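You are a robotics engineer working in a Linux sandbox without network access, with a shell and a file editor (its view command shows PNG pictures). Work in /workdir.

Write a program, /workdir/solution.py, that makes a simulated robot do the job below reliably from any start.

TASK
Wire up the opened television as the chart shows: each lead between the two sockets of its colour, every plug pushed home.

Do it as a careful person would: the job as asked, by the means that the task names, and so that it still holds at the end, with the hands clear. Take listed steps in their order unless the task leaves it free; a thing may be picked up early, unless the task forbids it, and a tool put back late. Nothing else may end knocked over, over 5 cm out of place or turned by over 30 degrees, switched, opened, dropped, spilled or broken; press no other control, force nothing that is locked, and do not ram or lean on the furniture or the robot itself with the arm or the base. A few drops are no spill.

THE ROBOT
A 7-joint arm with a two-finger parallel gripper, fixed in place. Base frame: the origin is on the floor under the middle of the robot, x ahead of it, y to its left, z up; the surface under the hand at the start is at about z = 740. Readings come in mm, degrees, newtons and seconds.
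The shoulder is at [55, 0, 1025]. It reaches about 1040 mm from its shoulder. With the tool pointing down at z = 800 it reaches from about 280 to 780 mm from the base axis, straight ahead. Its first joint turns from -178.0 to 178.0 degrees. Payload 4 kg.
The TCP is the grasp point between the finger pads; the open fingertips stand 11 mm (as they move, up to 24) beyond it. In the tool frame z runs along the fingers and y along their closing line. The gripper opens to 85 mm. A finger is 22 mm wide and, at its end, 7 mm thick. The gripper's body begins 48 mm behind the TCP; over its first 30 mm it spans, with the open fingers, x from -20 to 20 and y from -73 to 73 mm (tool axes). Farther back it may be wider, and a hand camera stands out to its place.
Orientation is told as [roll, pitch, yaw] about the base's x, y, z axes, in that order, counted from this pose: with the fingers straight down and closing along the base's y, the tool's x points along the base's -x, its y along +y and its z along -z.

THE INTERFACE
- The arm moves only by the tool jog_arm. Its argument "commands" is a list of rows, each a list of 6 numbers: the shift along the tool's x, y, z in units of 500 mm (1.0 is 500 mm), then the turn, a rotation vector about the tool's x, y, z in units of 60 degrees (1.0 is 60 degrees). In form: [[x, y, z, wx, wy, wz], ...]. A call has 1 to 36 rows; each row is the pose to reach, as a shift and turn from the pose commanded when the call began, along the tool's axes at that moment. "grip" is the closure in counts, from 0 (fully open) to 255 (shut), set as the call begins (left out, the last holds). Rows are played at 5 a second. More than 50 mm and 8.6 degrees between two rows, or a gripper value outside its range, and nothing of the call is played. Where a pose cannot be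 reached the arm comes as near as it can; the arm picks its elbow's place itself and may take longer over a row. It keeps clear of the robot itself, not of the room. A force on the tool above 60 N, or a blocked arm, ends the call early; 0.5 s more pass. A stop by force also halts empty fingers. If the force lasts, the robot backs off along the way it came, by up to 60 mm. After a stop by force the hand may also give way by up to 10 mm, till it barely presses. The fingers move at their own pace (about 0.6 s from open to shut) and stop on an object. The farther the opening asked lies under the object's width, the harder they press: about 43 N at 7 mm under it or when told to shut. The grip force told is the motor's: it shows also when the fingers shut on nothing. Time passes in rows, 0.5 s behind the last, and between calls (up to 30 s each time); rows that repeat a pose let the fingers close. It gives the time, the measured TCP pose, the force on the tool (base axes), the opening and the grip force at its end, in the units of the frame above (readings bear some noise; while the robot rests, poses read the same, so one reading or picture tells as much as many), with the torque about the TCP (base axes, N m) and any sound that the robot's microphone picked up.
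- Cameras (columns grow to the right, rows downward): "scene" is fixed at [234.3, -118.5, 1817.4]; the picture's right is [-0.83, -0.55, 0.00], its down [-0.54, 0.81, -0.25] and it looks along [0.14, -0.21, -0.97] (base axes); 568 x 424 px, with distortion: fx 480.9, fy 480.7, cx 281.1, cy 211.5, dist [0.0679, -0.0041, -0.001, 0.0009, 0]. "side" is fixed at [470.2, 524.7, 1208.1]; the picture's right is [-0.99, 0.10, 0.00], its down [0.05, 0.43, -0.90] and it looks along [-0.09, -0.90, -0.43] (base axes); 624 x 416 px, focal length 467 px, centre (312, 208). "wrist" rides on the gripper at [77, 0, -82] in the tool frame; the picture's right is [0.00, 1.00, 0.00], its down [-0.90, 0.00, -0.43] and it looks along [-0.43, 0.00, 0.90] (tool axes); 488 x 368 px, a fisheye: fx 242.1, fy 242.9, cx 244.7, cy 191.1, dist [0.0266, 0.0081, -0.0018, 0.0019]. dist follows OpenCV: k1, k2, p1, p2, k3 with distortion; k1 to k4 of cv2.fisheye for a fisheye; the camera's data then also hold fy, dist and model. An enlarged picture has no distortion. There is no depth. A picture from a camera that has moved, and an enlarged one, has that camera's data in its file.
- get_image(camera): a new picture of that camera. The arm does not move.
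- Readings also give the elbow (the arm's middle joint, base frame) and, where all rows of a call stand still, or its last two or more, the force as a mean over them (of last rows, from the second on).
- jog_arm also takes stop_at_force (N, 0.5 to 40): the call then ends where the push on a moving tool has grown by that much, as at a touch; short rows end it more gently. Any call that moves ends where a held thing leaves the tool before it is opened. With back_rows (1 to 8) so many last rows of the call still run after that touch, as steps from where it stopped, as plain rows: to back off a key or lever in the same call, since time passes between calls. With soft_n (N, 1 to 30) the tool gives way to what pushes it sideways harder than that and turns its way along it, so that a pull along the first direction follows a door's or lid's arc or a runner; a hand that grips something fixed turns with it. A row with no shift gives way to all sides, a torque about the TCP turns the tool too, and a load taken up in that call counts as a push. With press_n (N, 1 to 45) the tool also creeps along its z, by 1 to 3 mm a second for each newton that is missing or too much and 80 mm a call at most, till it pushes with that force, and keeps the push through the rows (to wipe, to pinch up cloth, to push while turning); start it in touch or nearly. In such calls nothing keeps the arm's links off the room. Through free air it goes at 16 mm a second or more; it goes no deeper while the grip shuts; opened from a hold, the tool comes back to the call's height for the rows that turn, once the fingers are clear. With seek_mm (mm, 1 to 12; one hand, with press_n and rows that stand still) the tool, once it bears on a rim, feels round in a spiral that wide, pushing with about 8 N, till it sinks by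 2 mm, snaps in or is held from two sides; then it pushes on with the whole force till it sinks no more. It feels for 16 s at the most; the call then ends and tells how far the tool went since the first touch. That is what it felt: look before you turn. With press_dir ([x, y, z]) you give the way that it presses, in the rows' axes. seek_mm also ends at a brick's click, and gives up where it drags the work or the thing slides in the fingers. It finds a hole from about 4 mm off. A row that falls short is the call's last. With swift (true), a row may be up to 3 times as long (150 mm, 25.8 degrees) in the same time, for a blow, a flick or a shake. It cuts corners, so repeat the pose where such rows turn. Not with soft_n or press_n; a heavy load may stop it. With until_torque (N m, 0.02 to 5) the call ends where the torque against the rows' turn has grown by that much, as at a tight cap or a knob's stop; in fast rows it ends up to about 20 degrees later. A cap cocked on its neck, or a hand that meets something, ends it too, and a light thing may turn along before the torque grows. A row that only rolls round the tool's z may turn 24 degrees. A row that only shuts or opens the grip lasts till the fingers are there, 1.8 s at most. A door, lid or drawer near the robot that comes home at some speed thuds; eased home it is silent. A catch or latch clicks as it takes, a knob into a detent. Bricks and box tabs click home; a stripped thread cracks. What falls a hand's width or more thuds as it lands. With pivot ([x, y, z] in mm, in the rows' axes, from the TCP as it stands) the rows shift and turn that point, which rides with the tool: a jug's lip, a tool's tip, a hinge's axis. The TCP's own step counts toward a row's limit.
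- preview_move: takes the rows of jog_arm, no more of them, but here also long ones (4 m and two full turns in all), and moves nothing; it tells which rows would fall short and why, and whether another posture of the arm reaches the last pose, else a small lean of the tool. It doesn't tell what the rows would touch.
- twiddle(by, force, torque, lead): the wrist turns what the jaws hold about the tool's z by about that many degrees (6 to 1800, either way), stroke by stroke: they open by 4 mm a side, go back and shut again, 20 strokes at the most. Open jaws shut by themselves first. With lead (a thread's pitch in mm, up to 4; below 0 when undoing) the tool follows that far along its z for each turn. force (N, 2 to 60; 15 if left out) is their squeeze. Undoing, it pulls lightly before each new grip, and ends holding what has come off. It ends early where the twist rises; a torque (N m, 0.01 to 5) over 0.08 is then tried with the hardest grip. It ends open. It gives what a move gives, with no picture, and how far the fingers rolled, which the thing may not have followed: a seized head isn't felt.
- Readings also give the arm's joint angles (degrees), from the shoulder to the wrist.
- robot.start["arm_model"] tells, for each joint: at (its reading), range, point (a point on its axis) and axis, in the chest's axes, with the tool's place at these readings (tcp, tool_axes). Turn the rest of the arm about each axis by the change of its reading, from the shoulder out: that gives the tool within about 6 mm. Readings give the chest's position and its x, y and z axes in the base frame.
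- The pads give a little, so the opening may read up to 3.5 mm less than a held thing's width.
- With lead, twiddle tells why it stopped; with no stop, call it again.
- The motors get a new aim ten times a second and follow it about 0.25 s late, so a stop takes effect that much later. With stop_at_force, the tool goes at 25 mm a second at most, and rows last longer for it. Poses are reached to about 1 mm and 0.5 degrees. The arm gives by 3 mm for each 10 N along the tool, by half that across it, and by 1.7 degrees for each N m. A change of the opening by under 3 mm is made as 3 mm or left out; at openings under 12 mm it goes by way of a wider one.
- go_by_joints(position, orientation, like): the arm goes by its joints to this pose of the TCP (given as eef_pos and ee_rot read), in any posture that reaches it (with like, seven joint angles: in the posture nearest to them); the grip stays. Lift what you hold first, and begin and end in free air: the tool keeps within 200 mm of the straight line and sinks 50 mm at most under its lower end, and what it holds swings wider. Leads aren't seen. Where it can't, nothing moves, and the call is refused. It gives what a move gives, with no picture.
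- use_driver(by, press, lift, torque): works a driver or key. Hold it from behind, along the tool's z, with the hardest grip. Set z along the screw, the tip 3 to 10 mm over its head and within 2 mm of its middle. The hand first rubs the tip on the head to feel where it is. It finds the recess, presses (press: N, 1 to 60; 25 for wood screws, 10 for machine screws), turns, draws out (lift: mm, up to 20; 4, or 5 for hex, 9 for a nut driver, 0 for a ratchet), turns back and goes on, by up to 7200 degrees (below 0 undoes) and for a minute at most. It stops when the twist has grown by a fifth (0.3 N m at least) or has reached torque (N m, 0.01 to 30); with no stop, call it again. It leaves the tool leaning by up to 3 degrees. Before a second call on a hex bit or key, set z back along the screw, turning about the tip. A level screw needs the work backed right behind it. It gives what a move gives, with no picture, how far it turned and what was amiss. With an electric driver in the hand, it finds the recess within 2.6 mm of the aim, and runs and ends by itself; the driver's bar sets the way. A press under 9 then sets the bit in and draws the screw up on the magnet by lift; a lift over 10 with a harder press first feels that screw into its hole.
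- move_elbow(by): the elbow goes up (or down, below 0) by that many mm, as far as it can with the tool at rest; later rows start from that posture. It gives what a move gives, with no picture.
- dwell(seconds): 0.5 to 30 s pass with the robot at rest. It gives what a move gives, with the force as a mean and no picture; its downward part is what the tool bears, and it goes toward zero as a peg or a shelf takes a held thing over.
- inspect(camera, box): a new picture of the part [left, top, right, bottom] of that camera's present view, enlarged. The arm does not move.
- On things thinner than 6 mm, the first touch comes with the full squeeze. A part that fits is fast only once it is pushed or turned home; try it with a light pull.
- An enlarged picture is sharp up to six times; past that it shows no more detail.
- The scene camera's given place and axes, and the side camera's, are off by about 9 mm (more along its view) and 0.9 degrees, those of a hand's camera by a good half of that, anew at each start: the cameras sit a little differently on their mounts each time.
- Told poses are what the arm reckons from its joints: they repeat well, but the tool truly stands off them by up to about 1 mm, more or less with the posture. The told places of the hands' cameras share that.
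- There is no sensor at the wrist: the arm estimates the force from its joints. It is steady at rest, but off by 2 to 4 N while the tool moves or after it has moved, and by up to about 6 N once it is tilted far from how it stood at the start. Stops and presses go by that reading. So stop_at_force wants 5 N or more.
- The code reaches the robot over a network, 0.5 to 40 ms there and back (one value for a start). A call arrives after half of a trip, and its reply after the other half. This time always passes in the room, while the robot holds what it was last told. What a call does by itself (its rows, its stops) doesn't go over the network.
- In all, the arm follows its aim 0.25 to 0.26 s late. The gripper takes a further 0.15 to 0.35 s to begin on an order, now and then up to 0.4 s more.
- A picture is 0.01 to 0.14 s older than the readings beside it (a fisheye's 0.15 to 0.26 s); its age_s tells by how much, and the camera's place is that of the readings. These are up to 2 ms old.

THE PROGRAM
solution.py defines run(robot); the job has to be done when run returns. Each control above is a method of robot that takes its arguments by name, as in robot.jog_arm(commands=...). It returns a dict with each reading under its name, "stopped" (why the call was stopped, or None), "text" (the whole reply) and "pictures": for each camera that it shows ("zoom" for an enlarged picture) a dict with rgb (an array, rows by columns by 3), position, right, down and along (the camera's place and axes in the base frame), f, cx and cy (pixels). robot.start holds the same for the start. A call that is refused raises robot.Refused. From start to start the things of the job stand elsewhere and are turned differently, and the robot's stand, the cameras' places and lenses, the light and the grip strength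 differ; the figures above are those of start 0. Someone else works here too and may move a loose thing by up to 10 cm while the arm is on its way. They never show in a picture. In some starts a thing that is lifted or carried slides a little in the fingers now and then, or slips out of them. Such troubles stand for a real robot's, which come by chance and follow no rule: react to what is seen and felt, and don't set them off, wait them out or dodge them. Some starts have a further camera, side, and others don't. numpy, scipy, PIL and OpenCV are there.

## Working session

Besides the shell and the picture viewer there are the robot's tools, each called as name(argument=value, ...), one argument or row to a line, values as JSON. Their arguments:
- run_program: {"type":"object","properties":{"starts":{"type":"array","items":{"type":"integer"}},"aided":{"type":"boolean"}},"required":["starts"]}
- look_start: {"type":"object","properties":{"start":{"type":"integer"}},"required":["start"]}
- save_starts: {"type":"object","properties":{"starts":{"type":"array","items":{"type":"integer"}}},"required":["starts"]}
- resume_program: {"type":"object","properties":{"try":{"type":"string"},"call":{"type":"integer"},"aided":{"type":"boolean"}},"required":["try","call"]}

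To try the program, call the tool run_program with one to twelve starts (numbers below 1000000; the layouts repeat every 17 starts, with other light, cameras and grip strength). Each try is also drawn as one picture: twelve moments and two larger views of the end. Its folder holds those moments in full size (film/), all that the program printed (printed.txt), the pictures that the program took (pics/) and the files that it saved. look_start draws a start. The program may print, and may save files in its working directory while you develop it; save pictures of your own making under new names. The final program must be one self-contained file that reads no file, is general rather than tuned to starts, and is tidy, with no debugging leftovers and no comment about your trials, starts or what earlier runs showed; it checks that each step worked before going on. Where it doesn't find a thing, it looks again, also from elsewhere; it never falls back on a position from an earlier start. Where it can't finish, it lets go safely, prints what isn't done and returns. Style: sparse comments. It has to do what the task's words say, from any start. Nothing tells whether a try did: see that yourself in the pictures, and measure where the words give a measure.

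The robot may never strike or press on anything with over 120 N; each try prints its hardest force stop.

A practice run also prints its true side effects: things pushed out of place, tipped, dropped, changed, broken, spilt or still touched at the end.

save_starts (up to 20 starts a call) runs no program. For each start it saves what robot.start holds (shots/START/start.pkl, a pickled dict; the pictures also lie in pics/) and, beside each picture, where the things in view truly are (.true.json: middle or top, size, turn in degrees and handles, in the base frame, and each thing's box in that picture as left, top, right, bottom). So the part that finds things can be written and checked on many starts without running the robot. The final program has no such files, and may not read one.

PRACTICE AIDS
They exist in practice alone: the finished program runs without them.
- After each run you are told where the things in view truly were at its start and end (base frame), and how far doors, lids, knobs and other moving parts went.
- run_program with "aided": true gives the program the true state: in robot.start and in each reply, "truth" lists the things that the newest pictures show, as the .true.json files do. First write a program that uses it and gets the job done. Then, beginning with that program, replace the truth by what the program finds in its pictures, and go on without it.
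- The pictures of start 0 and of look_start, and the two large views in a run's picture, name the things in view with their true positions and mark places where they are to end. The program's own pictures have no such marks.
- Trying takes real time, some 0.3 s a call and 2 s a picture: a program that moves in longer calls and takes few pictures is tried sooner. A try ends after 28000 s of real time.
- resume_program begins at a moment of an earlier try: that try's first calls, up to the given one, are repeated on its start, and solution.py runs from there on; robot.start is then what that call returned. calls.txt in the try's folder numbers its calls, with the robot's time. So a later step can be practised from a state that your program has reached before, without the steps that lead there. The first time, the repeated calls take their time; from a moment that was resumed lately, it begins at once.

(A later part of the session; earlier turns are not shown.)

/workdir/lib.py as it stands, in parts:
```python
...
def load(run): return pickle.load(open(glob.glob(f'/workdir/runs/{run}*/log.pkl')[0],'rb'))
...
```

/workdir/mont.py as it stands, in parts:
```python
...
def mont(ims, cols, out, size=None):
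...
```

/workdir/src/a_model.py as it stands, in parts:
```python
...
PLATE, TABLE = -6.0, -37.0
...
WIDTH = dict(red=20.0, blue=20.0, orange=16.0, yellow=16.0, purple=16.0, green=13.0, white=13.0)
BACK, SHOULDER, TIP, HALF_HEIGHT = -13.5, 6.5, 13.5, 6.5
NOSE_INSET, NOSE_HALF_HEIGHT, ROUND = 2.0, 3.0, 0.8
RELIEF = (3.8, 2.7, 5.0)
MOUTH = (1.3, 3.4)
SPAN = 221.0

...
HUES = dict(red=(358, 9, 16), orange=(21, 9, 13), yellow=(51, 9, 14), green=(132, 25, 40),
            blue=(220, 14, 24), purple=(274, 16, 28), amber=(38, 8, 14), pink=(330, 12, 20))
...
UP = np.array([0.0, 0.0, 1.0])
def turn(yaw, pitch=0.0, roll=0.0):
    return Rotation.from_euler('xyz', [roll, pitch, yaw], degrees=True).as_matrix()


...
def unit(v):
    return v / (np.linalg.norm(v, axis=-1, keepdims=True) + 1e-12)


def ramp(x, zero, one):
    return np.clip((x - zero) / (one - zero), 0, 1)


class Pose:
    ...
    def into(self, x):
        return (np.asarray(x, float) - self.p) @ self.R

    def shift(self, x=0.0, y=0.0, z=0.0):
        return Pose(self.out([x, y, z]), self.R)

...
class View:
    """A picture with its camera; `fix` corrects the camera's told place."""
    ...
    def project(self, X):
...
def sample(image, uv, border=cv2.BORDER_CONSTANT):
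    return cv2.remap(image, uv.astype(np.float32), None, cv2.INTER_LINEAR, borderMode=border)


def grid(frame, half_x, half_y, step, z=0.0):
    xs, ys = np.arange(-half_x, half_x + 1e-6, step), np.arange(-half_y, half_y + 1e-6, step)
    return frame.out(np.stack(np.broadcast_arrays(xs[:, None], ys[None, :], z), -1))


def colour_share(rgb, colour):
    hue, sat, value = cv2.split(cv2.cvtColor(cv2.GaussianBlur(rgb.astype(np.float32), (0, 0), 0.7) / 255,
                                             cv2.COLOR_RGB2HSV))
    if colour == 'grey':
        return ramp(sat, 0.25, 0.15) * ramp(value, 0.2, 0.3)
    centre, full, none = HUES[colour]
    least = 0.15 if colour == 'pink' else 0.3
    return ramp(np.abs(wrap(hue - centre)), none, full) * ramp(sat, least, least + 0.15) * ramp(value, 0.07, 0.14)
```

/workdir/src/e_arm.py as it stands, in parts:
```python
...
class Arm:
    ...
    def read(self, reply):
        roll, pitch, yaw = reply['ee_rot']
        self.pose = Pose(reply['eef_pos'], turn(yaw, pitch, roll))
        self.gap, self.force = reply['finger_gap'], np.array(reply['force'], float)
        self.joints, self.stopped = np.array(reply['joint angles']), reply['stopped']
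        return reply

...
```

```bash
cd /workdir && cat src/c_fit.py src/e_arm.py; cat dev1.py dev_log.py lib.py build.sh mont.py
```

```text
def blocked(eye, X, low, high):
    """Which points a box hides from the eye."""
    with np.errstate(divide='ignore', invalid='ignore'):
        a, b = (np.asarray(low) - X) / (eye - X), (np.asarray(high) - X) / (eye - X)
    enter, leave = np.minimum(a, b).max(-1), np.maximum(a, b).min(-1)
    return (enter < leave) & (leave > 0) & (enter < 1)


OUTLINE, CREASE, DARK = 0, 1, 2


def box_edges(eye, low, high, radius, spacing):
    """Rows of (point, outward direction across the edge, kind) on a rounded box's visible edges."""
    low, high, rows = np.add(low, radius), np.subtract(high, radius), []
    axes = np.eye(3)
    for k in range(3):
        i, j = (k + 1) % 3, (k + 2) % 3
        length = high[k] - low[k]
        count = max(2, int(length / spacing))
        for si in (-1, 1):
            for sj in (-1, 1):
                X = np.empty((count, 3))
                X[:, k] = low[k] + length * (np.arange(count) + 0.5) / count
                X[:, i], X[:, j] = (high if si > 0 else low)[i], (high if sj > 0 else low)[j]
                sight = unit(eye - X[count // 2])
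                facing = si * sight[i], sj * sight[j]
                if max(facing) <= 0 or 0 < min(facing) < 0.08:
                    continue
                corner = unit(si * axes[i] + sj * axes[j])
                across = unit(sight[i] * axes[j] - sight[j] * axes[i])
                across = across * np.sign(across @ corner)
                crease = min(facing) > 0
                rows.append(np.c_[X + radius * (corner if crease else across),
                                  np.tile(np.r_[axes[k], across, CREASE if crease else OUTLINE], (count, 1))])
    return np.vstack(rows)


def relief_edges(eye):
    """The black cone where the cord leaves a plug."""
    sight = unit(eye - [BACK, 0, 0])
    across, rows = unit(np.cross([1.0, 0, 0], sight)), []
    for side in (-1, 1):
        base, end = np.array([BACK, 0, 0]) + side * RELIEF[0] * across, \
            np.array([BACK - RELIEF[2], 0, 0]) + side * RELIEF[1] * across
        rows += [np.r_[base + t * (end - base), unit(end - base), side * across, DARK] for t in (0.3, 0.55, 0.8)]
    if sight[0] < -0.15:
        near = unit(sight * [0, 1, 1])
        for a in np.radians(np.linspace(-50, 50, 7)):
            radial = np.cos(a) * near + np.sin(a) * across
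            rows.append(np.r_[[BACK, 0, 0] + RELIEF[0] * radial, np.cross([1.0, 0, 0], radial), radial, DARK])
    return np.array(rows)


def plug_edges(eye, colour, seated=False):
    half = WIDTH[colour] / 2
    body = np.array([[BACK, -half, -HALF_HEIGHT], [SHOULDER, half, HALF_HEIGHT]])
    nose = np.array([[SHOULDER, NOSE_INSET - half, -NOSE_HALF_HEIGHT], [TIP, half - NOSE_INSET, NOSE_HALF_HEIGHT]])
    cord = np.array([[BACK - 12, -RELIEF[0], -RELIEF[0]], [BACK - 0.1, RELIEF[0], RELIEF[0]]])
    E = box_edges(eye, *body, ROUND, 1.3)
    behind = E[:, :3] - 30 * unit(eye - E[:, :3])
    E = E[~blocked(eye, behind, *cord)]
    behind = E[:, :3] - 30 * unit(eye - E[:, :3])
    E[blocked(eye, behind, *nose), 9] = CREASE
    parts = [E[~blocked(eye, E[:, :3], *nose)], relief_edges(eye)]
    if not seated:
        E = box_edges(eye, *nose, 0.3, 1.3)
        E = E[E[:, 0] > SHOULDER + 0.5]
        parts.append(E[~blocked(eye, E[:, :3] - 30 * unit(eye - E[:, :3]), *(body + [[0.3], [-0.3]]))])
    return np.vstack([parts[0]] + [E[~blocked(eye, E[:, :3], *(body + [[0.3], [-0.3]]))] for E in parts[1:]])


def mouth_edges(colour):
    """The dark opening of a socket, in the frame of its plug."""
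    half, rows = WIDTH[colour] / 2 - MOUTH[0], []
    for s in (-1, 1):
        rows += [[SHOULDER, y, s * MOUTH[1], 0, 1, 0, 0, 0, s, DARK] for y in np.linspace(-half, half, 10)[1:-1]]
        rows += [[SHOULDER, s * half, z, 0, 0, 1, 0, s, 0, DARK] for z in np.linspace(-MOUTH[1], MOUTH[1], 6)[1:-1]]
    return np.array(rows, float)


def moved(pose, E):
    return np.c_[pose.out(E[:, :3]), E[:, 3:6] @ pose.R.T, E[:, 6:9] @ pose.R.T, E[:, 9]]


def edge_offsets(view, E, colour, reach):
    """Searches across each edge point; gives the normals, the offsets (px) and the edges' strengths."""
    if 'tones' not in view.cache:
        smooth = cv2.GaussianBlur(view.rgb.astype(np.float32), (0, 0), 0.8)
        view.cache['tones'] = np.log(smooth + 14)
    uv = view.project(E[:, :3])
    along = unit(view.project(E[:, :3] + 0.1 * E[:, 3:6]) - uv)
    normal = along[:, ::-1] * [1, -1]
    normal *= np.where(((view.project(E[:, :3] + 0.1 * E[:, 6:9]) - uv) * normal).sum(1) < 0, -1, 1)[:, None]
    reach = max(2, int(round(reach * view.scale(E[0, :3]))))
    steps = np.arange(-reach - 2, reach + 3)
    line = uv[:, None] + steps[None, :, None] * normal[:, None]
    tones = sum(sample(view.cache['tones'], line + t * along[:, None], cv2.BORDER_REPLICATE) for t in (-1.2, 1.2)) / 2
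    slope = (tones[:, 2:] - tones[:, :-2]) / 2
    strength = np.linalg.norm(slope, axis=-1)
    kind = E[:, 9:]
    darkness = ramp(sample(view.cache['tones'], line - 2 * normal[:, None]).max(-1)[:, 1:-1], 4.9, 4.2)
    strength = np.where(kind == DARK, np.maximum(slope.max(-1), 0) * 1.7 * darkness, strength)
    if colour:
        within = sample(view.share(colour), line - 2.5 * normal[:, None])[:, 1:-1]
        beyond = sample(view.share(colour), line + 2.5 * normal[:, None])[:, 1:-1]
        strength = strength * np.where(kind == OUTLINE, (0.15 + 0.85 * within) * (1 - 0.4 * beyond),
                                       np.where(kind == CREASE, 0.15 + 0.85 * np.minimum(within, beyond), 1))
    peak = (strength[:, 1:-1] >= strength[:, 2:]) & (strength[:, 1:-1] >= strength[:, :-2])
    k = (peak * np.sqrt(strength[:, 1:-1]) * np.exp(-0.6 * (steps[2:-2] / reach) ** 2)).argmax(1) + 1
    a, b, c = (strength[np.arange(len(k)), k + d] for d in (-1, 0, 1))
    offset = steps[k + 1] + np.clip((a - c) / (2 * (a - 2 * b + c) - 1e-9), -0.5, 0.5)
    return normal, offset, b * peak.any(1) * view.inside(uv, 3)


def settle(views, pose, edges, colour, reaches, slack):
    """Moves a model until its edges lie on those in the views; gives the pose and the share that do."""
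    prior, hold, agreement = pose, np.diag(1 / np.square(slack)), 0.0
    for reach in reaches:
        J, misses, weights, kinds = [], [], [], []
        for view in views:
            E = edges(view, pose)
            E = E[view.inside(view.project(pose.out(E[:, :3])), 3)]
            if not len(E):
                continue
            normal, offset, strength = edge_offsets(view, moved(pose, E), colour, reach)
            X = pose.out(E[:, :3])
            uv, scale = view.project(X), view.scale(X[0])
            pull = np.stack([((view.project(X + 0.01 * axis) - uv) * normal).sum(1) for axis in pose.R.T], 1)
            pull /= 0.01 * scale
            J.append(np.c_[pull, np.radians(np.cross(E[:, :3], pull))])
            misses.append(offset / scale)
            weights.append(ramp(strength, 0.008, 0.06))
            kinds.append(np.where(E[:, 9] == CREASE, 0.4, 1.0))
        if not J:
            return pose, 0.0
        J, misses, weights, kinds = np.vstack(J), *map(np.concatenate, (misses, weights, kinds))
        drift = prior.inverse() * pose
        drift = np.r_[drift.p @ drift.R, Rotation.from_matrix(drift.R).as_rotvec(degrees=True)]
        step = np.zeros(6)
        for width in (0.8, 0.5, 0.3, 0.3):
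            w = 4 * kinds * weights / (1 + ((misses - J @ step) / max(width * reach, 0.2)) ** 2) ** 2
            step = np.linalg.solve(J.T * w @ J + hold, J.T * w @ misses - hold @ drift)
        pose = pose.nudge(step)
        agreement = (kinds * weights * np.exp(-((misses - J @ step) / 0.45) ** 2)).sum() / max(kinds.sum(), 20)
    return pose, agreement


def fit_mouths(views, tv):
    E = np.vstack([moved(socket_pose(*s), mouth_edges(s[1])) for s in SOCKETS])

    def edges(view, pose):
        sight = unit(pose.into(view.cam.p) - E[:, :3])
        seen = E[sight[:, 1] * np.sign(E[:, 1]) < -0.3]
        return seen[~view.hidden(pose.out(seen[:, :3]))]

    return settle(views, tv, edges, None, (3, 3, 2, 1.5, 1, 0.7), (5, 5, 1, 0.05, 0.05, 2))


def fit_plug(views, pose, colour, reaches=(3, 2.5, 1.8, 1.2, 0.8, 0.6), slack=(8, 8, 8, 25, 25, 25), seated=False):
    def edges(view, at):
        E = plug_edges(at.into(view.cam.p), colour, seated)
        return E[~view.hidden(at.out(E[:, :3]))]

    return settle(views, pose, edges, colour, reaches, slack)


class Trouble(Exception):
    pass


class Arm:
    """Moves the hand without winding up the wrist, and takes pictures with it."""

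    def __init__(self, robot):
        self.robot, self.fix = robot, np.zeros(6)
        self.read(robot.start)
        self.lens = robot.start['pictures']['wrist']
        self.mount = self.pose.inverse() * View(self.lens).told
        model = robot.start['arm_model']
        point = np.array(model['point']) + robot.start['chest position']
        self.shoulder = np.r_[point[0, :2], point[1, 2]]
        self.upper = np.linalg.norm(np.cross(point[3] - point[1], model['axis'][1]))
        self.lower = np.linalg.norm(np.cross(point[5] - point[3], model['axis'][3]))
        self.wrist = np.linalg.norm(np.subtract(model['point'][5], model['tcp']))

    def read(self, reply):
        roll, pitch, yaw = reply['ee_rot']
        self.pose = Pose(reply['eef_pos'], turn(yaw, pitch, roll))
        self.gap, self.force = reply['finger_gap'], np.array(reply['force'], float)
        self.joints, self.stopped = np.array(reply['joint angles']), reply['stopped']
        return reply

    def bearing(self, p):
        return np.degrees(np.arctan2(*(p - self.shoulder)[1::-1]))

    def twist(self, pose):
        """About what the last joint reads at this pose."""
        return wrap(pose.angles()[0] - self.bearing(pose.out([0, 0, self.wrist])) - 180)

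    def spare(self, pose):
        """How much farther the arm could stretch."""
        return self.upper + self.lower - 8 - np.linalg.norm(pose.out([0, 0, self.wrist]) - self.shoulder)

    def leaned(self, pose):
        """The pose, with the hand leaning outwards as far as its place requires."""
        lean = Rotation.from_rotvec(turn(self.bearing(pose.p)) @ [0, -1, 0], degrees=True).as_matrix()
        for _ in range(45):
            if self.spare(pose) >= 0:
                break
            pose = Pose(pose.p, lean @ pose.R)
        return pose

    def drawn_in(self, pose):
        inward = turn(self.bearing(pose.p)) @ [-5, 0, 0]
        for _ in range(100):
            if self.spare(pose) >= 10:
                break
            pose = Pose(pose.p + inward, pose.R)
        return pose

    def path(self, a, b, speed):
        """Poses from a to b, one for each row; long ways go round the robot's column."""
        ends = []
        for pose in (a, b):
            out, (yaw, pitch, roll) = pose.p - self.shoulder, pose.angles()
            twist = wrap(yaw - self.bearing(pose.p) - 180)
            ends.append([self.bearing(pose.p), np.hypot(*out[:2]), pose.p[2], twist, pitch, roll])
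        ends = np.array(ends)
        angle = np.degrees(Rotation.from_matrix(a.R.T @ b.R).magnitude())
        if angle < 20:
            ends[1, 3] = ends[0, 3] + wrap(ends[1, 3] - ends[0, 3])
        elif abs(ends[0, 3] - self.joints[6]) > 270 and a is self.pose:
            ends[0, 3] += 360 * np.sign(self.joints[6])
        change = ends[1] - ends[0]
        straight = np.linalg.norm(b.p - a.p) < 160
        length = np.linalg.norm(b.p - a.p) if straight else np.linalg.norm(
            [np.radians(change[0]) * ends[:, 1].max(), change[1], change[2]])
        swing = np.linalg.norm([change[0] + change[3], change[4], change[5]])
        count = max(1, int(np.ceil(max(length / speed, swing / min(7.5, 2 + speed / 5)))))
        poses = []
        for t in np.arange(1, count + 1) / count:
            bearing, radius, z, twist, pitch, roll = ends[0] + t * change
            p = np.r_[self.shoulder[:2], z] + turn(bearing) @ [radius, 0, 0]
            poses.append(Pose(a.p + t * (b.p - a.p) if straight else p, turn(bearing + twist + 180, pitch, roll)))
        return poses

    def play(self, poses, **options):
        """Runs through the poses in as few calls as possible; True if nothing stopped the hand."""
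        poses = list(poses)
        while poses:
            rows, last = [], self.pose
            while poses and len(rows) < 36:
                pose, gap = poses[0], last.inverse() * poses[0]
                excess = max(np.linalg.norm(gap.p) / 49, np.degrees(Rotation.from_matrix(gap.R).magnitude()) / 8.4)
                if excess > 1:
                    pose = last.nudge(np.r_[gap.p, Rotation.from_matrix(gap.R).as_rotvec(degrees=True)] / np.ceil(excess))
                step = self.pose.inverse() * pose
                swing = Rotation.from_matrix(step.R).as_rotvec(degrees=True)
                if np.linalg.norm(swing) > 170:
                    break
                rows.append([float(v) for v in np.r_[FLIP @ step.p / 500, FLIP @ swing / 60]])
                last = pose
                if excess <= 1:
                    poses.pop(0)
            self.read(self.robot.jog_arm(commands=rows, **options))
            options.pop('grip', None)
            if self.stopped or not self.near(last, 8, 5):
                return False
        return True

    def near(self, pose, mm, degrees):
        gap = self.pose.inverse() * pose
        return np.linalg.norm(gap.p) < mm and np.degrees(Rotation.from_matrix(gap.R).magnitude()) < degrees

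    def move(self, *goals, speed=45, rest=0, opening=None, **options):
        poses, last = [], self.pose
        for goal in goals:
            poses += [self.leaned(p) for p in self.path(last, goal, speed)]
            last = goal
        if opening is not None:
            options['grip'] = self.counts(opening)
        return self.play(poses + poses[-1:] * rest, **options)

    def travel(self, goal, height, speed=45, **options):
        """Up to at least that height, across and down."""
        goals = [goal]
        if np.linalg.norm((goal.p - self.pose.p)[:2]) > 120 or not self.near(Pose(self.pose.p, goal.R), 1, 25):
            goals = [p.lift(height - p.p[2]) for p in (self.pose, goal) if p.p[2] < height - 5] + goals
        if not self.move(*goals, speed=speed, **options):
            self.move(self.pose.lift(max(height - self.pose.p[2], 20)))
            self.unwind(goal.lift(max(height - goal.p[2], 0)))
            if not self.move(goal, speed=speed, **options):
                raise Trouble('the hand cannot get to %s' % np.round(goal.p))

    def unwind(self, goal):
        """Goes to a pose in free air with the elbow up."""
        goal = self.leaned(goal)
        like = [self.bearing(goal.p), 25, 0, 95, 0, 60, float(np.clip(self.twist(goal), -170, 170))]
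        try:
            self.read(self.robot.go_by_joints(position=goal.p.tolist(), orientation=goal.angles()[::-1].tolist(),
                                              like=[float(v) for v in like]))
        except self.robot.Refused:
            pass

    def hold_still(self, rows, **options):
        return self.read(self.robot.jog_arm(commands=[[0.0] * 6] * rows, **options))

    @staticmethod
    def counts(opening):
        return int(np.clip(round(3 * (85.2 - opening)), 0, 255))

    def grip(self, opening):
        self.hold_still(1, grip=self.counts(opening))

    def look(self, point, radius):
        """An enlarged picture of what lies within that radius of a point."""
        lens = View(self.lens)
        lens.cam = (self.pose * self.mount).nudge(self.fix)
        sight = np.asarray(point, float) - lens.cam.p
        rim = [point + s * radius * unit(axis - sight * (axis @ sight) / (sight @ sight))
               for axis in lens.cam.R.T[:2] for s in (-1, 1)]
        uv, size = lens.project(np.array(rim)), np.array(lens.rgb.shape[1::-1])
        low = np.clip(uv.min(0), 0, size - 30)
        high = np.clip(uv.max(0), low + 30, size)
        reply = self.robot.inspect(camera='wrist', box=[int(v) for v in np.r_[low, high]])
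        self.picture = reply['pictures']['zoom']
        return View(self.picture, self.fix, self.pose, self.gap)


def vantage(point, yaw, distance, slant, pitch=0.0, aside=0.0):
    """A pose of the hand whose camera sees the point from that distance, `slant` degrees off the vertical."""
    R = turn(yaw, pitch)
    sight = turn(yaw, 90 - slant) @ [1, 0, 0]
    return Pose(point - distance * sight - R @ (CAMERA - [0, aside, 0]), R)


import pickle
LOG=[]
_look=Arm.look
def look_logged(self, point, radius):
    v=_look(self,point,radius)
    LOG.append(dict(pic=self.picture,pose=(self.pose.p,self.pose.R),gap=self.gap,fix=self.fix.copy(),joints=self.joints,point=np.array(point),tag=TAG[0]))
    return v
TAG=['']
Arm.look=look_logged
def dump(**k): pickle.dump(dict(log=LOG,**k),open('log.pkl','wb'))
def run(robot):
    arm=Arm(robot); print(arm.shoulder,arm.upper,arm.lower,arm.wrist,arm.mount.p)
    v=View(robot.start['pictures']['scene'])
    sc,tv=match_television(v,Pose([300,0,777]),800,10,np.arange(-180,180,6))
    sc,tv=match_television(v,tv,20,4,np.arange(-6,7,2))
    yaw=tv.angles()[0]
    arm.move(arm.pose.lift(max(0,1080-arm.pose.p[2])))
    arm.unwind(arm.drawn_in(Pose(tv.out([-20,0,290]),turn(yaw+180))))
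    arm.hold_still(1)
    v=arm.look(tv.p,230)
    sc,tv=match_television(v,tv,80,4,np.arange(-8,9,1)); print(sc,tv.p,tv.angles())
    yaw=tv.angles()[0]
    pics=[arm.picture]
    for at,rel,dist,slant,pitch,r in (((0,150),180,270,20,0,120),((0,-150),180,270,20,0,120),((0,-130),270,270,20,20,140),((0,-125),270,240,50,-18,130),
                          ((0,-150),180,270,5,15,120),((0,130),90,270,20,20,140),((0,125),90,240,50,-18,130)):
        P=tv.out([*at,0]); arm.travel(arm.drawn_in(vantage(P,yaw+rel,dist,slant,pitch)),900,rest=2); print(arm.pose.p,arm.pose.angles(),arm.joints)
        arm.look(P,r); pics.append(arm.picture)
    fix,z=calibrate(pics,tv); print(fix,z); arm.fix=fix
    for side in (1,-1):
        P=tv.out([30,side*390,TABLE])
        arm.travel(arm.drawn_in(Pose(tv.out([20,side*350,TABLE+310]),turn(yaw+180))),950,rest=2); print(arm.pose.p,arm.pose.angles(),arm.joints)
        arm.look(P,230)
    dump(tv=(tv.p,tv.R))
import pickle
LOG=[]
_look=Arm.look
def look_logged(self, point, radius):
    v=_look(self,point,radius)
    LOG.append(dict(pic=self.picture,pose=(self.pose.p,self.pose.R),gap=self.gap,fix=self.fix.copy(),joints=self.joints,point=np.array(point),tag=TAG[0]))
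    return v
TAG=['']
Arm.look=look_logged
def dump(**k): pickle.dump(dict(log=LOG,**k),open('log.pkl','wb'))
import glob, pickle, time, json, sys
exec(''.join(open(f).read() for f in sorted(glob.glob('/workdir/src/[a-e]_*.py'))))
from mont import mont
np.set_printoptions(precision=2,suppress=True,linewidth=150)
def overlay(v,E,z=2,half=None):
    uv=v.project(E[:,:3]); im=v.rgb[...,::-1]
    if half:
        c=np.round(uv.mean(0)).astype(int); half=int(half*v.scale(E[0,:3])); z=180/half
        M=np.array([[z,0,-(c[0]-half)*z],[0,z,-(c[1]-half)*z]]); im=cv2.warpAffine(im,M,(360,360),flags=cv2.INTER_CUBIC); q=uv*z+M[:,2]
    else:
        im=cv2.resize(im,None,fx=z,fy=z,interpolation=cv2.INTER_CUBIC); q=(uv+0.5)*z-0.5
    for p,k in zip(q,E[:,9]): cv2.circle(im,tuple(np.round(p*16).astype(int)),14,[(0,255,0),(255,255,0),(255,0,255)][int(k)],-1,cv2.LINE_AA,4)
    return im
def load(run): return pickle.load(open(glob.glob(f'/workdir/runs/{run}*/log.pkl')[0],'rb'))
def hand_of(pose): return Pose(pose[0],Rotation.from_euler('xyz',pose[1],degrees=True).as_matrix())
#!/bin/bash
# usage: build.sh [dev main file]
cd /workdir
if [ -n "$1" ]; then cat src/[a-y]_*.py "$1" > solution.py; else cat src/[a-z]_*.py > solution.py; fi
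python3 -c "import ast;ast.parse(open('solution.py').read())"
import sys, cv2, numpy as np
def mont(ims, cols, out, size=None):
    ims=[cv2.imread(i) if isinstance(i,str) else i for i in ims]
    if size: ims=[cv2.resize(i,(size,int(i.shape[0]*size/i.shape[1])),interpolation=cv2.INTER_AREA if size<i.shape[1] else cv2.INTER_CUBIC) for i in ims]
    h=max(i.shape[0] for i in ims); w=max(i.shape[1] for i in ims)
    rows=(len(ims)+cols-1)//cols
    M=np.zeros((rows*h,cols*w,3),np.uint8)
    for k,i in enumerate(ims):
        M[k//cols*h:k//cols*h+i.shape[0],k%cols*w:k%cols*w+i.shape[1]]=i
    cv2.imwrite(out,M)
if __name__=='__main__':
    mont(sys.argv[3:],int(sys.argv[1]),'v/m.png',int(sys.argv[2]))
```

```bash
cd /workdir && cat > t2.py <<'E'
from lib import *
ims=[]
for s in (0,6,9,11,13,15):
    L=load(f'011_start{s}')['log'] if False else pickle.load(open(f'runs/011_start{s}/log.pkl','rb'))['log']
    for e in L[8:10]:
        ims.append(e['pic']['rgb'][...,::-1]); print(s,e['pic']['rgb'].shape,e['pic']['f'])
mont(ims[:6],3,'v/m.png',560)
mont(ims[6:],3,'v/m2.png',560)
E
python3 t2.py; nproc; free -g
```

```text
0 (488, 488, 3) 315.5
0 (488, 488, 3) 313.1
6 (488, 488, 3) 334.4
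6 (488, 488, 3) 330.1
9 (488, 488, 3) 298.3
9 (488, 488, 3) 323.2
11 (488, 488, 3) 316.3
11 (488, 488, 3) 202.6
13 (488, 488, 3) 316.5
13 (488, 488, 3) 323.5
15 (488, 488, 3) 326.6
15 (488, 488, 3) 328.2
2
               total        used        free      shared  buff/cache   available
Mem:               3           0           3           0           0           3
Swap:              0           0           0
```

View /workdir/v/m.png

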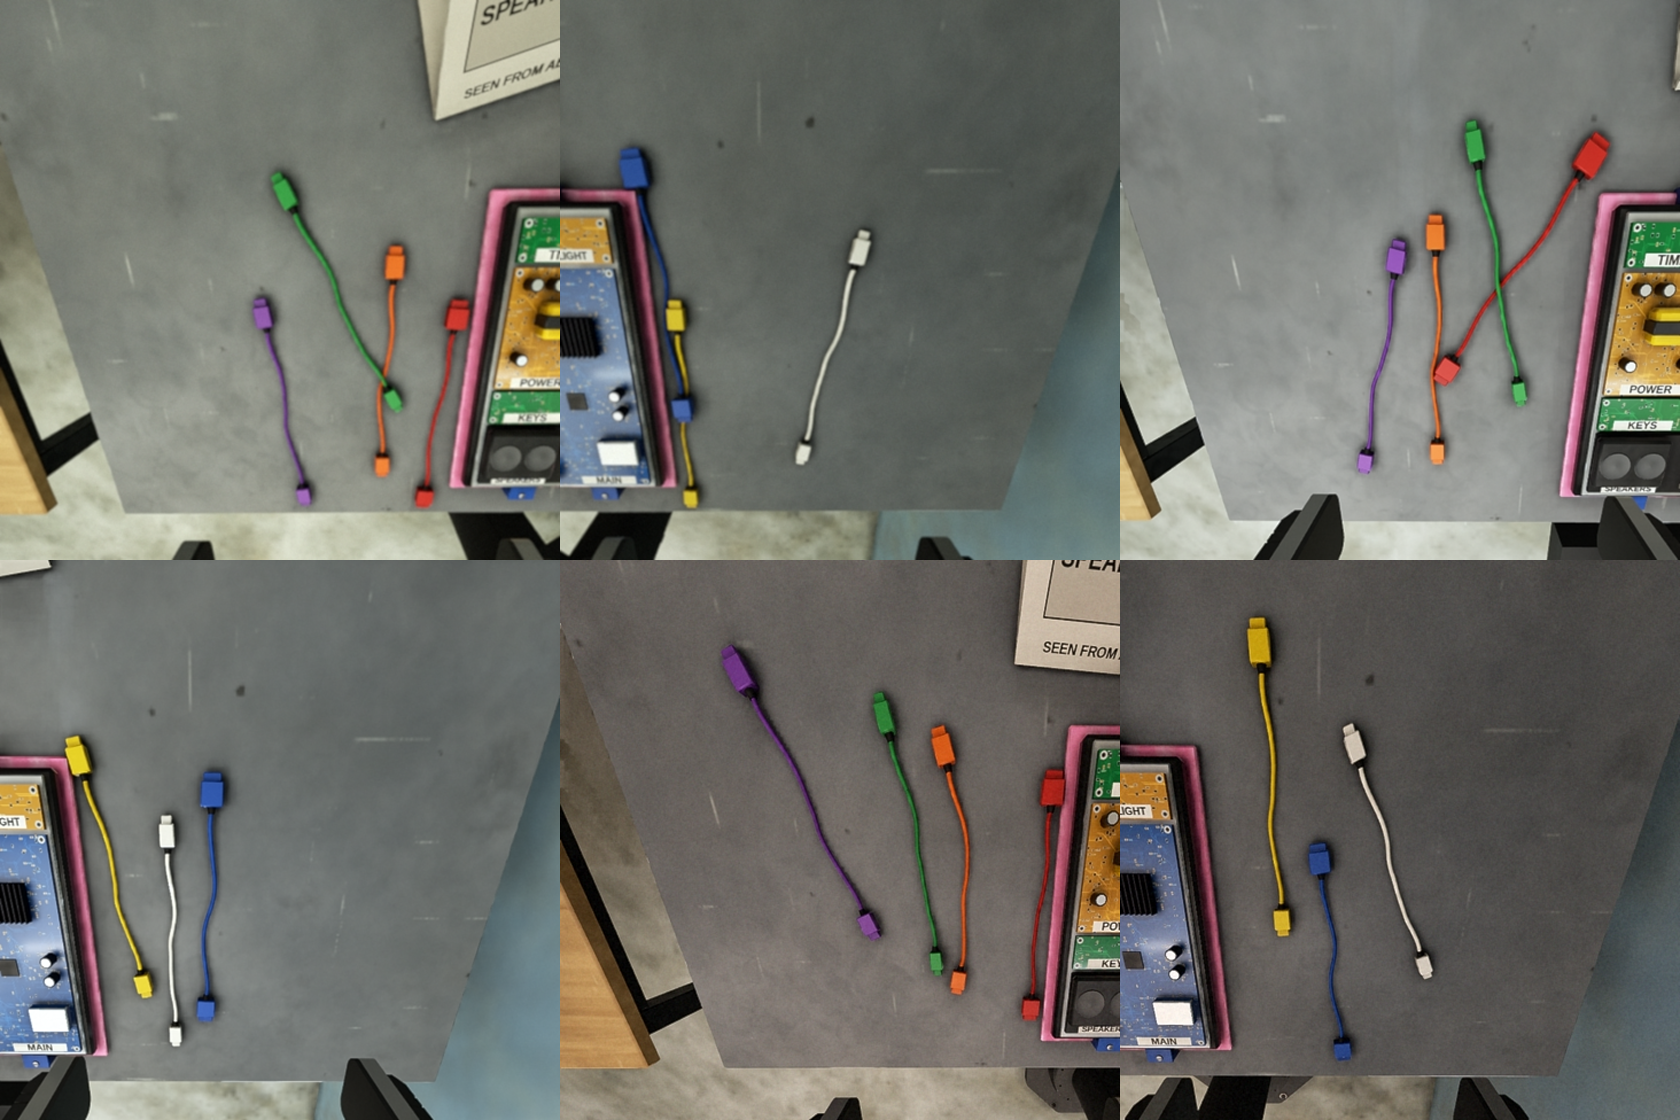

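View /workdir/v/m2.png

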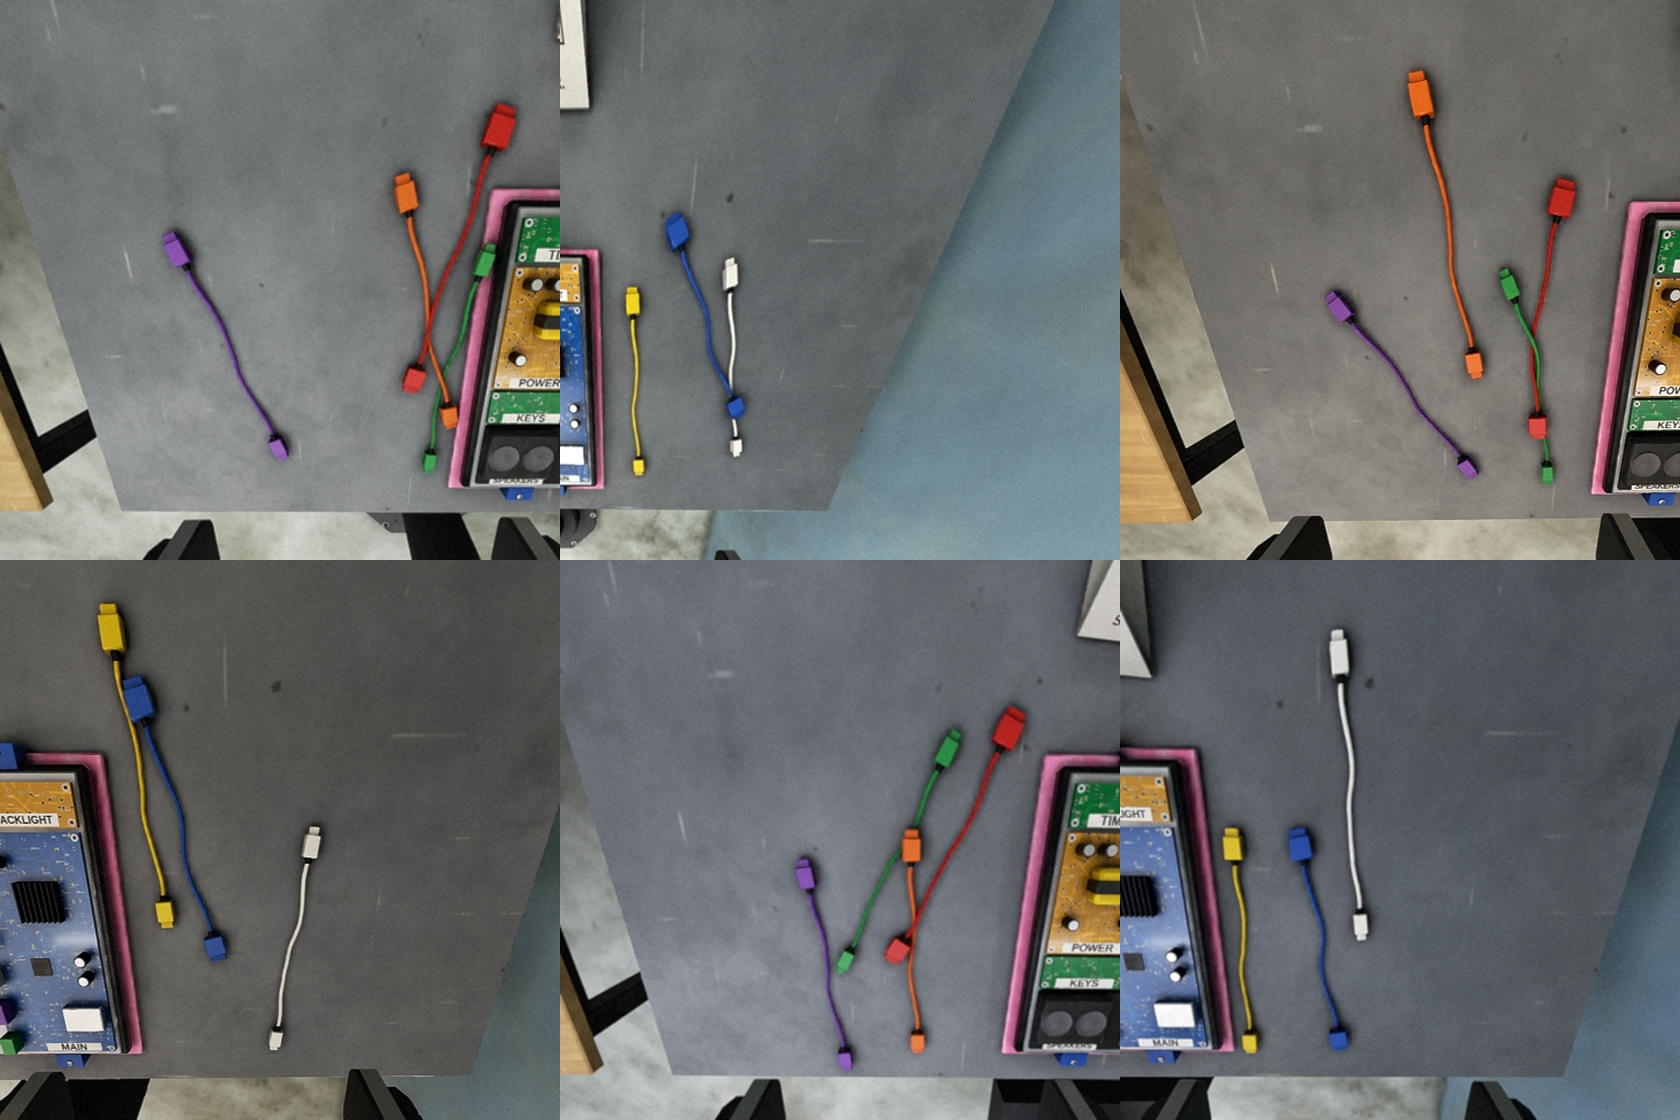

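```bash
cd /workdir && cat >> lib.py <<'E'
def logof(path):
    return pickle.load(open(glob.glob(f'/workdir/runs/{path}/log.pkl')[0],'rb'))
def view_of(e,fix=None): return View(e['pic'],e['fix'] if fix is None else fix,Pose(*e['pose']),e['gap'])
E
cat > t2.py <<'E'
from lib import *
for s in (0,6,9,11,13,15):
    D=logof(f'011_start{s}'); tv=Pose(*D['tv'])
    v=view_of(D['log'][9]); g=sample(v.rgb,v.project(grid(tv.shift(30,-380),190,140,1.0,TABLE+10))).astype(float)
    val=g.max(-1); sat=1-g.min(-1)/np.maximum(val,1)
    k=(sat<0.25)&(val>0)
    med=np.median(val[k]); hi=np.percentile(val[k],99.7)
    print(s,'table',med,np.median(g[k],0),'white',hi,g[k&(val>hi)].mean(0),hi/med)
    v=view_of(D['log'][0]); g=sample(v.rgb,v.project(grid(tv,120,80,1.0,PLATE))).astype(float); print('   plate',np.median(g.reshape(-1,3),0))
ims=[logof(f'011_start{s}')['log'][k]['pic']['rgb'][...,::-1] for s,k in ((0,0),(0,4),(13,7))]
mont(ims,3,'v/m.png',540)
E
python3 t2.py
```

```text
0 table 97.0 [92. 97. 92.] white 212.0 [216.39 218.63 203.32] 2.185567010309278
   plate [188. 193. 182.]
6 table 118.0 [113. 118. 116.] white 245.0 [246.81 249.12 241.68] 2.0762711864406778
   plate [198. 202. 197.]
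9 table 85.0 [85. 82. 79.] white 212.0 [218.97 208.11 194.16] 2.4941176470588236
   plate [180. 171. 163.]
11 table 110.0 [104. 109. 110.] white 242.0 [245.97 245.14 236.05] 2.2
   plate [183. 186. 182.]
13 table 88.0 [87. 86. 83.] white 212.0 [216.34 209.67 197.82] 2.409090909090909
   plate [180. 176. 168.]
15 table 101.0 [ 88.  94. 101.] white 220.0 [224.57 224.49 222.03] 2.1782178217821784
   plate [181. 185. 190.]
```

View /workdir/v/m.png

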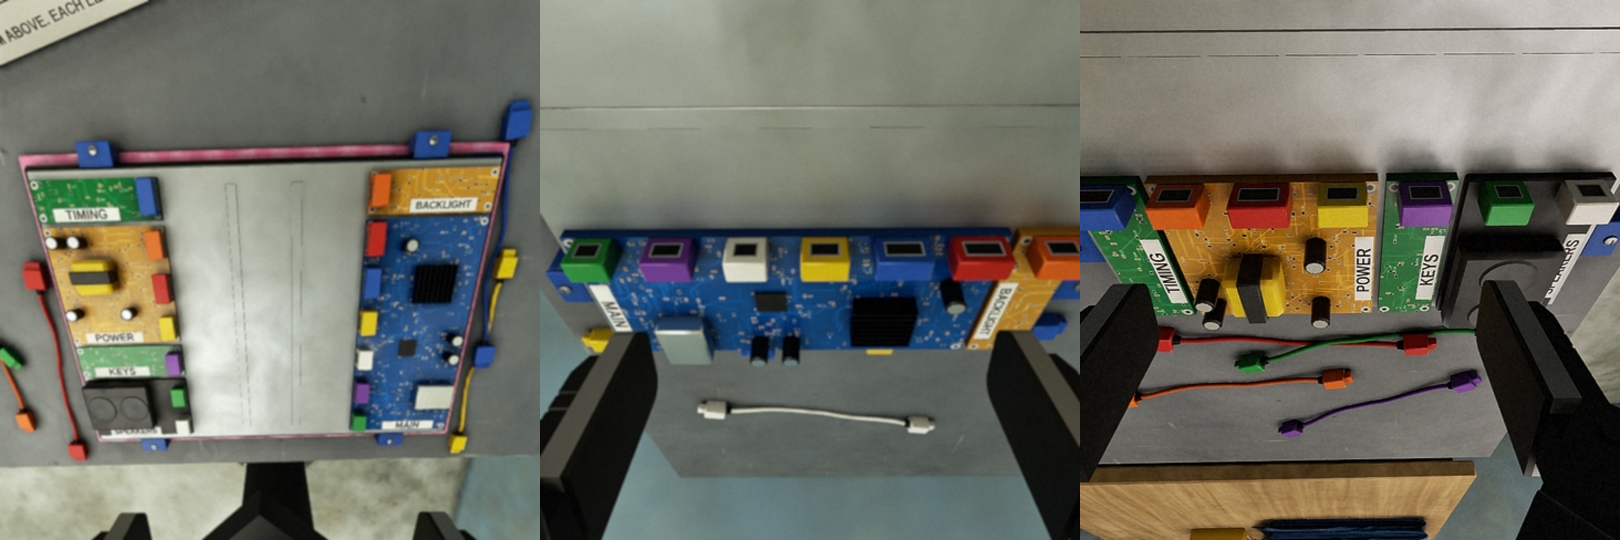

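```bash
cd /workdir && python3 - <<'E'
import re
s=open('src/a_model.py').read()
s=s.replace("""    centre, full, none = HUES[colour]
""","""    if colour == 'black':
        return ramp(value, 0.24, 0.14)
    if colour == 'white':
        level = min(np.median(np.r_[value[sat < 0.25], 0.4]), 0.42)
        return ramp(sat, 0.32, 0.2) * ramp(value / level, 1.2, 1.55)
    centre, full, none = HUES[colour]
""")
open('src/a_model.py','w').write(s)
E
cat > src/d_leads.py <<'E'
def corners(low, high):
    return np.array([[x, y, z] for x in (low[0], high[0]) for y in (low[1], high[1]) for z in (low[2], high[2])])


def plug_solids(colour):
    """Corner points of the nose, the body, the black cone and the first bit of cord."""
    half, turns = WIDTH[colour] / 2, np.radians(np.arange(0, 360, 45))
    hoop = np.c_[0 * turns, np.cos(turns), np.sin(turns)]
    end = BACK - RELIEF[2]
    return (corners((SHOULDER, NOSE_INSET - half, -NOSE_HALF_HEIGHT), (TIP, half - NOSE_INSET, NOSE_HALF_HEIGHT)),
            corners((BACK, -half, -HALF_HEIGHT), (SHOULDER, half, HALF_HEIGHT)),
            np.vstack([hoop * RELIEF[0] + [BACK, 0, 0], hoop * RELIEF[1] + [end, 0, 0]]),
            np.vstack([hoop * CORD + [end, 0, 0], hoop * CORD + [end - 9, 0, 0]]))


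def stencils(solids, R, size):
    """Filters for the colour and for the black of a plug that is turned by R and seen along z."""
    labels = np.zeros((2 * size + 1, 2 * size + 1), np.uint8)
    for k in (range(4) if R[2, 0] > 0 else (3, 2, 1, 0)):
        points = np.round(((solids[k] @ R.T)[:, 1::-1] + size) * 16).astype(np.int32)
        cv2.fillConvexPoly(labels, cv2.convexHull(points), k + 1, shift=4)
    labels = cv2.erode(labels, np.ones((1, 1), np.uint8))
    rim = (cv2.dilate(((labels > 0) & (labels < 4)).astype(np.uint8), np.ones((7, 7), np.uint8)) > 0) & (labels == 0)
    nose, body, cone, cord = (labels == k for k in (1, 2, 3, 4))
    solid = body + 2.0 * nose + 1.5 * cord
    colour = solid / solid.sum() - (rim + 2.0 * cone) / (rim + 2.0 * cone).sum()
    black = 0.3 * (cone / max(cone.sum(), 15) - body / body.sum())
    return colour.astype(np.float32), black.astype(np.float32)


def search_plug(views, colour, points, rotations, keep=1):
    """Tries a plug at all these points, turned in all these ways; gives the best (score, pose) pairs."""
    centre, size, solids = points.mean(0), 30, plug_solids(colour)
    reach = int(np.linalg.norm(points - centre, axis=1).max() * 1.2) + 2
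    scores = np.zeros((len(rotations), len(points)), np.float32)
    for view in views:
        sight = unit(centre - view.cam.p)
        right = unit(np.cross(view.cam.R[:, 1], sight))
        facing = Pose(centre, np.c_[right, np.cross(sight, right), sight])
        uv = view.project(grid(facing, reach + size, reach + size, 1.0))
        patches = [sample(view.share(c), uv) for c in (colour, 'black')]
        q, distance = facing.into(points), np.linalg.norm(centre - view.cam.p)
        at = (q[:, 1::-1] * distance / (distance + q[:, 2:]) + reach)[None]
        for k, R in enumerate(rotations):
            found = sum(cv2.matchTemplate(patch, stencil, cv2.TM_CCORR)
                        for patch, stencil in zip(patches, stencils(solids, facing.R.T @ R, size)))
            scores[k] += sample(found, at)[0] / len(views)
    best = []
    for k in np.argsort(-scores.max(1)):
        pose = Pose(points[scores[k].argmax()], rotations[k])
        if len(best) < keep and all(apart(pose, other) > 4 for _, other in best):
            best.append((float(scores[k].max()), pose))
    return best


def apart(a, b):
    """How far a plug's corners move between two poses."""
    box = corners((BACK, -8, -HALF_HEIGHT), (TIP, 8, HALF_HEIGHT))
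    return np.linalg.norm(a.out(box) - b.out(box), axis=1).max()


def lattice(frame, half_x, half_y, heights, step=1.0):
    return np.vstack([grid(frame, half_x, half_y, step, z).reshape(-1, 3) for z in heights])


def spot_plugs(view, colour, frame, half, allowed):
    """Plugs of a colour that lie about level at the height of the frame, the clearest first."""
    cells = grid(frame, *half, 1.5)
    disc = cv2.getStructuringElement(cv2.MORPH_ELLIPSE, (7, 7)).astype(np.float32)
    share = sample(view.share(colour), view.project(cells))
    fill = cv2.filter2D(share, -1, disc / disc.sum())
    fill = (fill > 0.75) * (cv2.GaussianBlur(share, (0, 0), 4) - cv2.GaussianBlur(share, (0, 0), 14)) * allowed(cells)
    found = []
    for _ in range(6):
        i, j = np.unravel_index(fill.argmax(), fill.shape)
        if fill[i, j] < 0.2:
            break
        cv2.circle(fill, (int(j), int(i)), 10, 0, -1)
        points = lattice(Pose(cells[i, j]), 8, 8, [0])
        score, pose = search_plug([view], colour, points, [turn(yaw) for yaw in range(0, 360, 8)])[0]
        if score > 0.55 and all(np.linalg.norm(pose.p - other.p) > 12 for _, other in found):
            found.append((score, pose))
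    return sorted(found, key=lambda f: -f[0])


def trace_cord(view, colour, a, b, z):
    """Points along the cord between two plugs, as a smooth curve that keeps to its colour."""
    ends = [plug.out([BACK - RELIEF[2] - 2, 0, 0]) for plug in (a, b)]
    t = np.linspace(0, 1, 90)[:, None]
    curve = ((1 - t) ** 2 * ((1 + 2 * t) * ends[0] - 120 * t * a.R[:, 0])
             + t ** 2 * ((3 - 2 * t) * ends[1] - 120 * (1 - t) * b.R[:, 0]))
    curve[:, 2] = z + (curve[:, 2] - z) * np.abs(2 * t[:, 0] - 1) ** 4
    across, offsets = unit(np.cross(np.gradient(curve, axis=0), UP)), np.arange(-50, 50.1, 0.5)
    cells = curve[:, None] + offsets[None, :, None] * across[:, None]
    gain = cv2.GaussianBlur(sample(view.share(colour), view.project(cells)), (9, 1), 2.0)
    bend = 0.12 * (offsets[:, None] - offsets[None, :]) ** 2
    total, back = -0.05 * offsets ** 2, []
    for row in gain:
        options = total[None, :] - bend
        back.append(options.argmax(1))
        total = options.max(1) + row
    path = [(total - 0.05 * offsets ** 2).argmax()]
    for step in back[:0:-1]:
        path.append(step[path[-1]])
    return cells[np.arange(len(cells)), path[::-1]]


E
sed -i 's/^SPAN = 221.0/CORD, SPAN = 2.0, 221.0/' src/a_model.py
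cat > t2.py <<'E'
from lib import *
ims=[]
for s in (0,6,9,11,13,15):
    D=logof(f'011_start{s}'); tv=Pose(*D['tv']); tv.p[2]=777.2
    for side,e in zip((1,-1),D['log'][8:10]):
        v=view_of(e); im=v.rgb[...,::-1].copy(); t0=time.time()
        def allowed(X):
            q=tv.into(X); return ((np.abs(q[...,0])>165)|(np.abs(q[...,1])>222))
        out=[]
        for c in WIDTH:
            f=spot_plugs(v,c,tv.shift(40,side*400,TABLE+7),(260,220),allowed)
            if f: out.append(c[:3]+' '+' '.join('%.2f(%d,%d)'%(sc,*tv.into(p.p)[:2]) for sc,p in f))
            for sc,p in f:
                for S in plug_solids(c)[:3]: cv2.polylines(im,[cv2.convexHull((v.project(p.out(S))*16).astype(np.int32))],True,(255,255,255) if c!='white' else (0,0,255),1,cv2.LINE_AA,4)
            if len(f)>1:
                for q in v.project(trace_cord(v,c,f[0][1],f[1][1],tv.p[2]+TABLE+3)): im[int(round(q[1])),int(round(q[0]))]=0
        print(s,side,'%.1fs'%(time.time()-t0),' | '.join(out)); ims.append(im[40:450,100:460] if side>0 else im[40:450,20:380])
mont([ims[k] for k in (0,1,6,7,8,10)],3,'v/m.png',500)
E
python3 t2.py
```

```text
0 1 1.1s red 0.79(-165,257) 0.65(54,242) | ora 0.67(-119,311) 0.67(100,307) | pur 0.83(55,435) 0.65(-158,406) | gre 0.96(156,406) 0.88(-34,302) | whi 0.56(-198,233)
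0 -1 0.8s blu 1.01(172,-233) 0.93(-46,-251) | yel 0.75(-166,-250) 0.71(52,-255) | whi 0.92(112,-431) 0.89(-103,-387) 0.64(-199,-232)
6 1 0.9s red 0.99(178,244) 0.97(-3,369) | ora 0.85(122,376) 0.81(-98,380) | pur 0.98(102,412) 0.73(-110,465) | gre 1.00(186,341) 0.96(-26,291)
6 -1 0.7s blu 0.97(-94,-345) 0.92(124,-351) | yel 0.95(151,-234) 0.91(-64,-276) 0.59(119,-242) | whi 0.97(91,-309) 0.91(-128,-309) 0.66(-204,-209)
9 1 1.1s red 0.84(-112,243) 0.77(106,237) | ora 0.88(137,338) 0.83(-78,330) 0.62(105,329) | pur 1.00(186,505) 0.96(-15,426) | gre 1.07(159,388) 0.96(-55,354)
9 -1 0.7s blu 1.05(62,-340) 0.93(-154,-369) | yel 1.02(221,-291) 0.97(1,-301) | whi 1.08(154,-369) 0.98(-45,-455) 0.74(-214,-186)
11 1 1.0s red 0.99(-16,282) 0.98(194,225) | ora 0.92(152,300) 0.84(-59,240) | pur 0.96(109,509) 0.87(-95,434) | gre 0.93(96,223) 0.92(-118,258)
11 -1 0.9s blu 0.94(160,-326) 0.82(-31,-435) | yel 0.66(96,-276) 0.59(-123,-290) | whi 0.92(122,-396) 0.90(-91,-448) 0.76(261,-216) 0.63(274,-218)
13 1 0.9s red 1.00(150,275) 0.90(-68,286) | ora 0.96(219,394) 0.93(3,357) 0.61(35,362) 0.57(185,385) | pur 0.96(61,488) 0.87(-121,367) | gre 1.07(81,321) 0.90(-130,272) | whi 0.55(-208,211)
13 -1 0.7s blu 1.07(185,-282) 1.04(-26,-339) | yel 1.04(227,-266) 1.01(9,-288) | whi 1.03(76,-434) 0.97(-142,-407) 0.62(-211,-259)
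15 1 0.9s red 1.01(176,264) 0.92(-22,359) | ora 0.81(-135,333) 0.75(82,346) | pur 0.92(55,450) 0.84(-162,422) | gre 1.00(-34,415) 0.99(160,315)
15 -1 0.9s blu 0.88(84,-318) 0.88(-132,-359) | yel 0.92(83,-254) 0.91(-136,-251) 0.59(-100,-255) | whi 1.05(223,-353) 0.99(6,-378) 0.69(216,-188)
```

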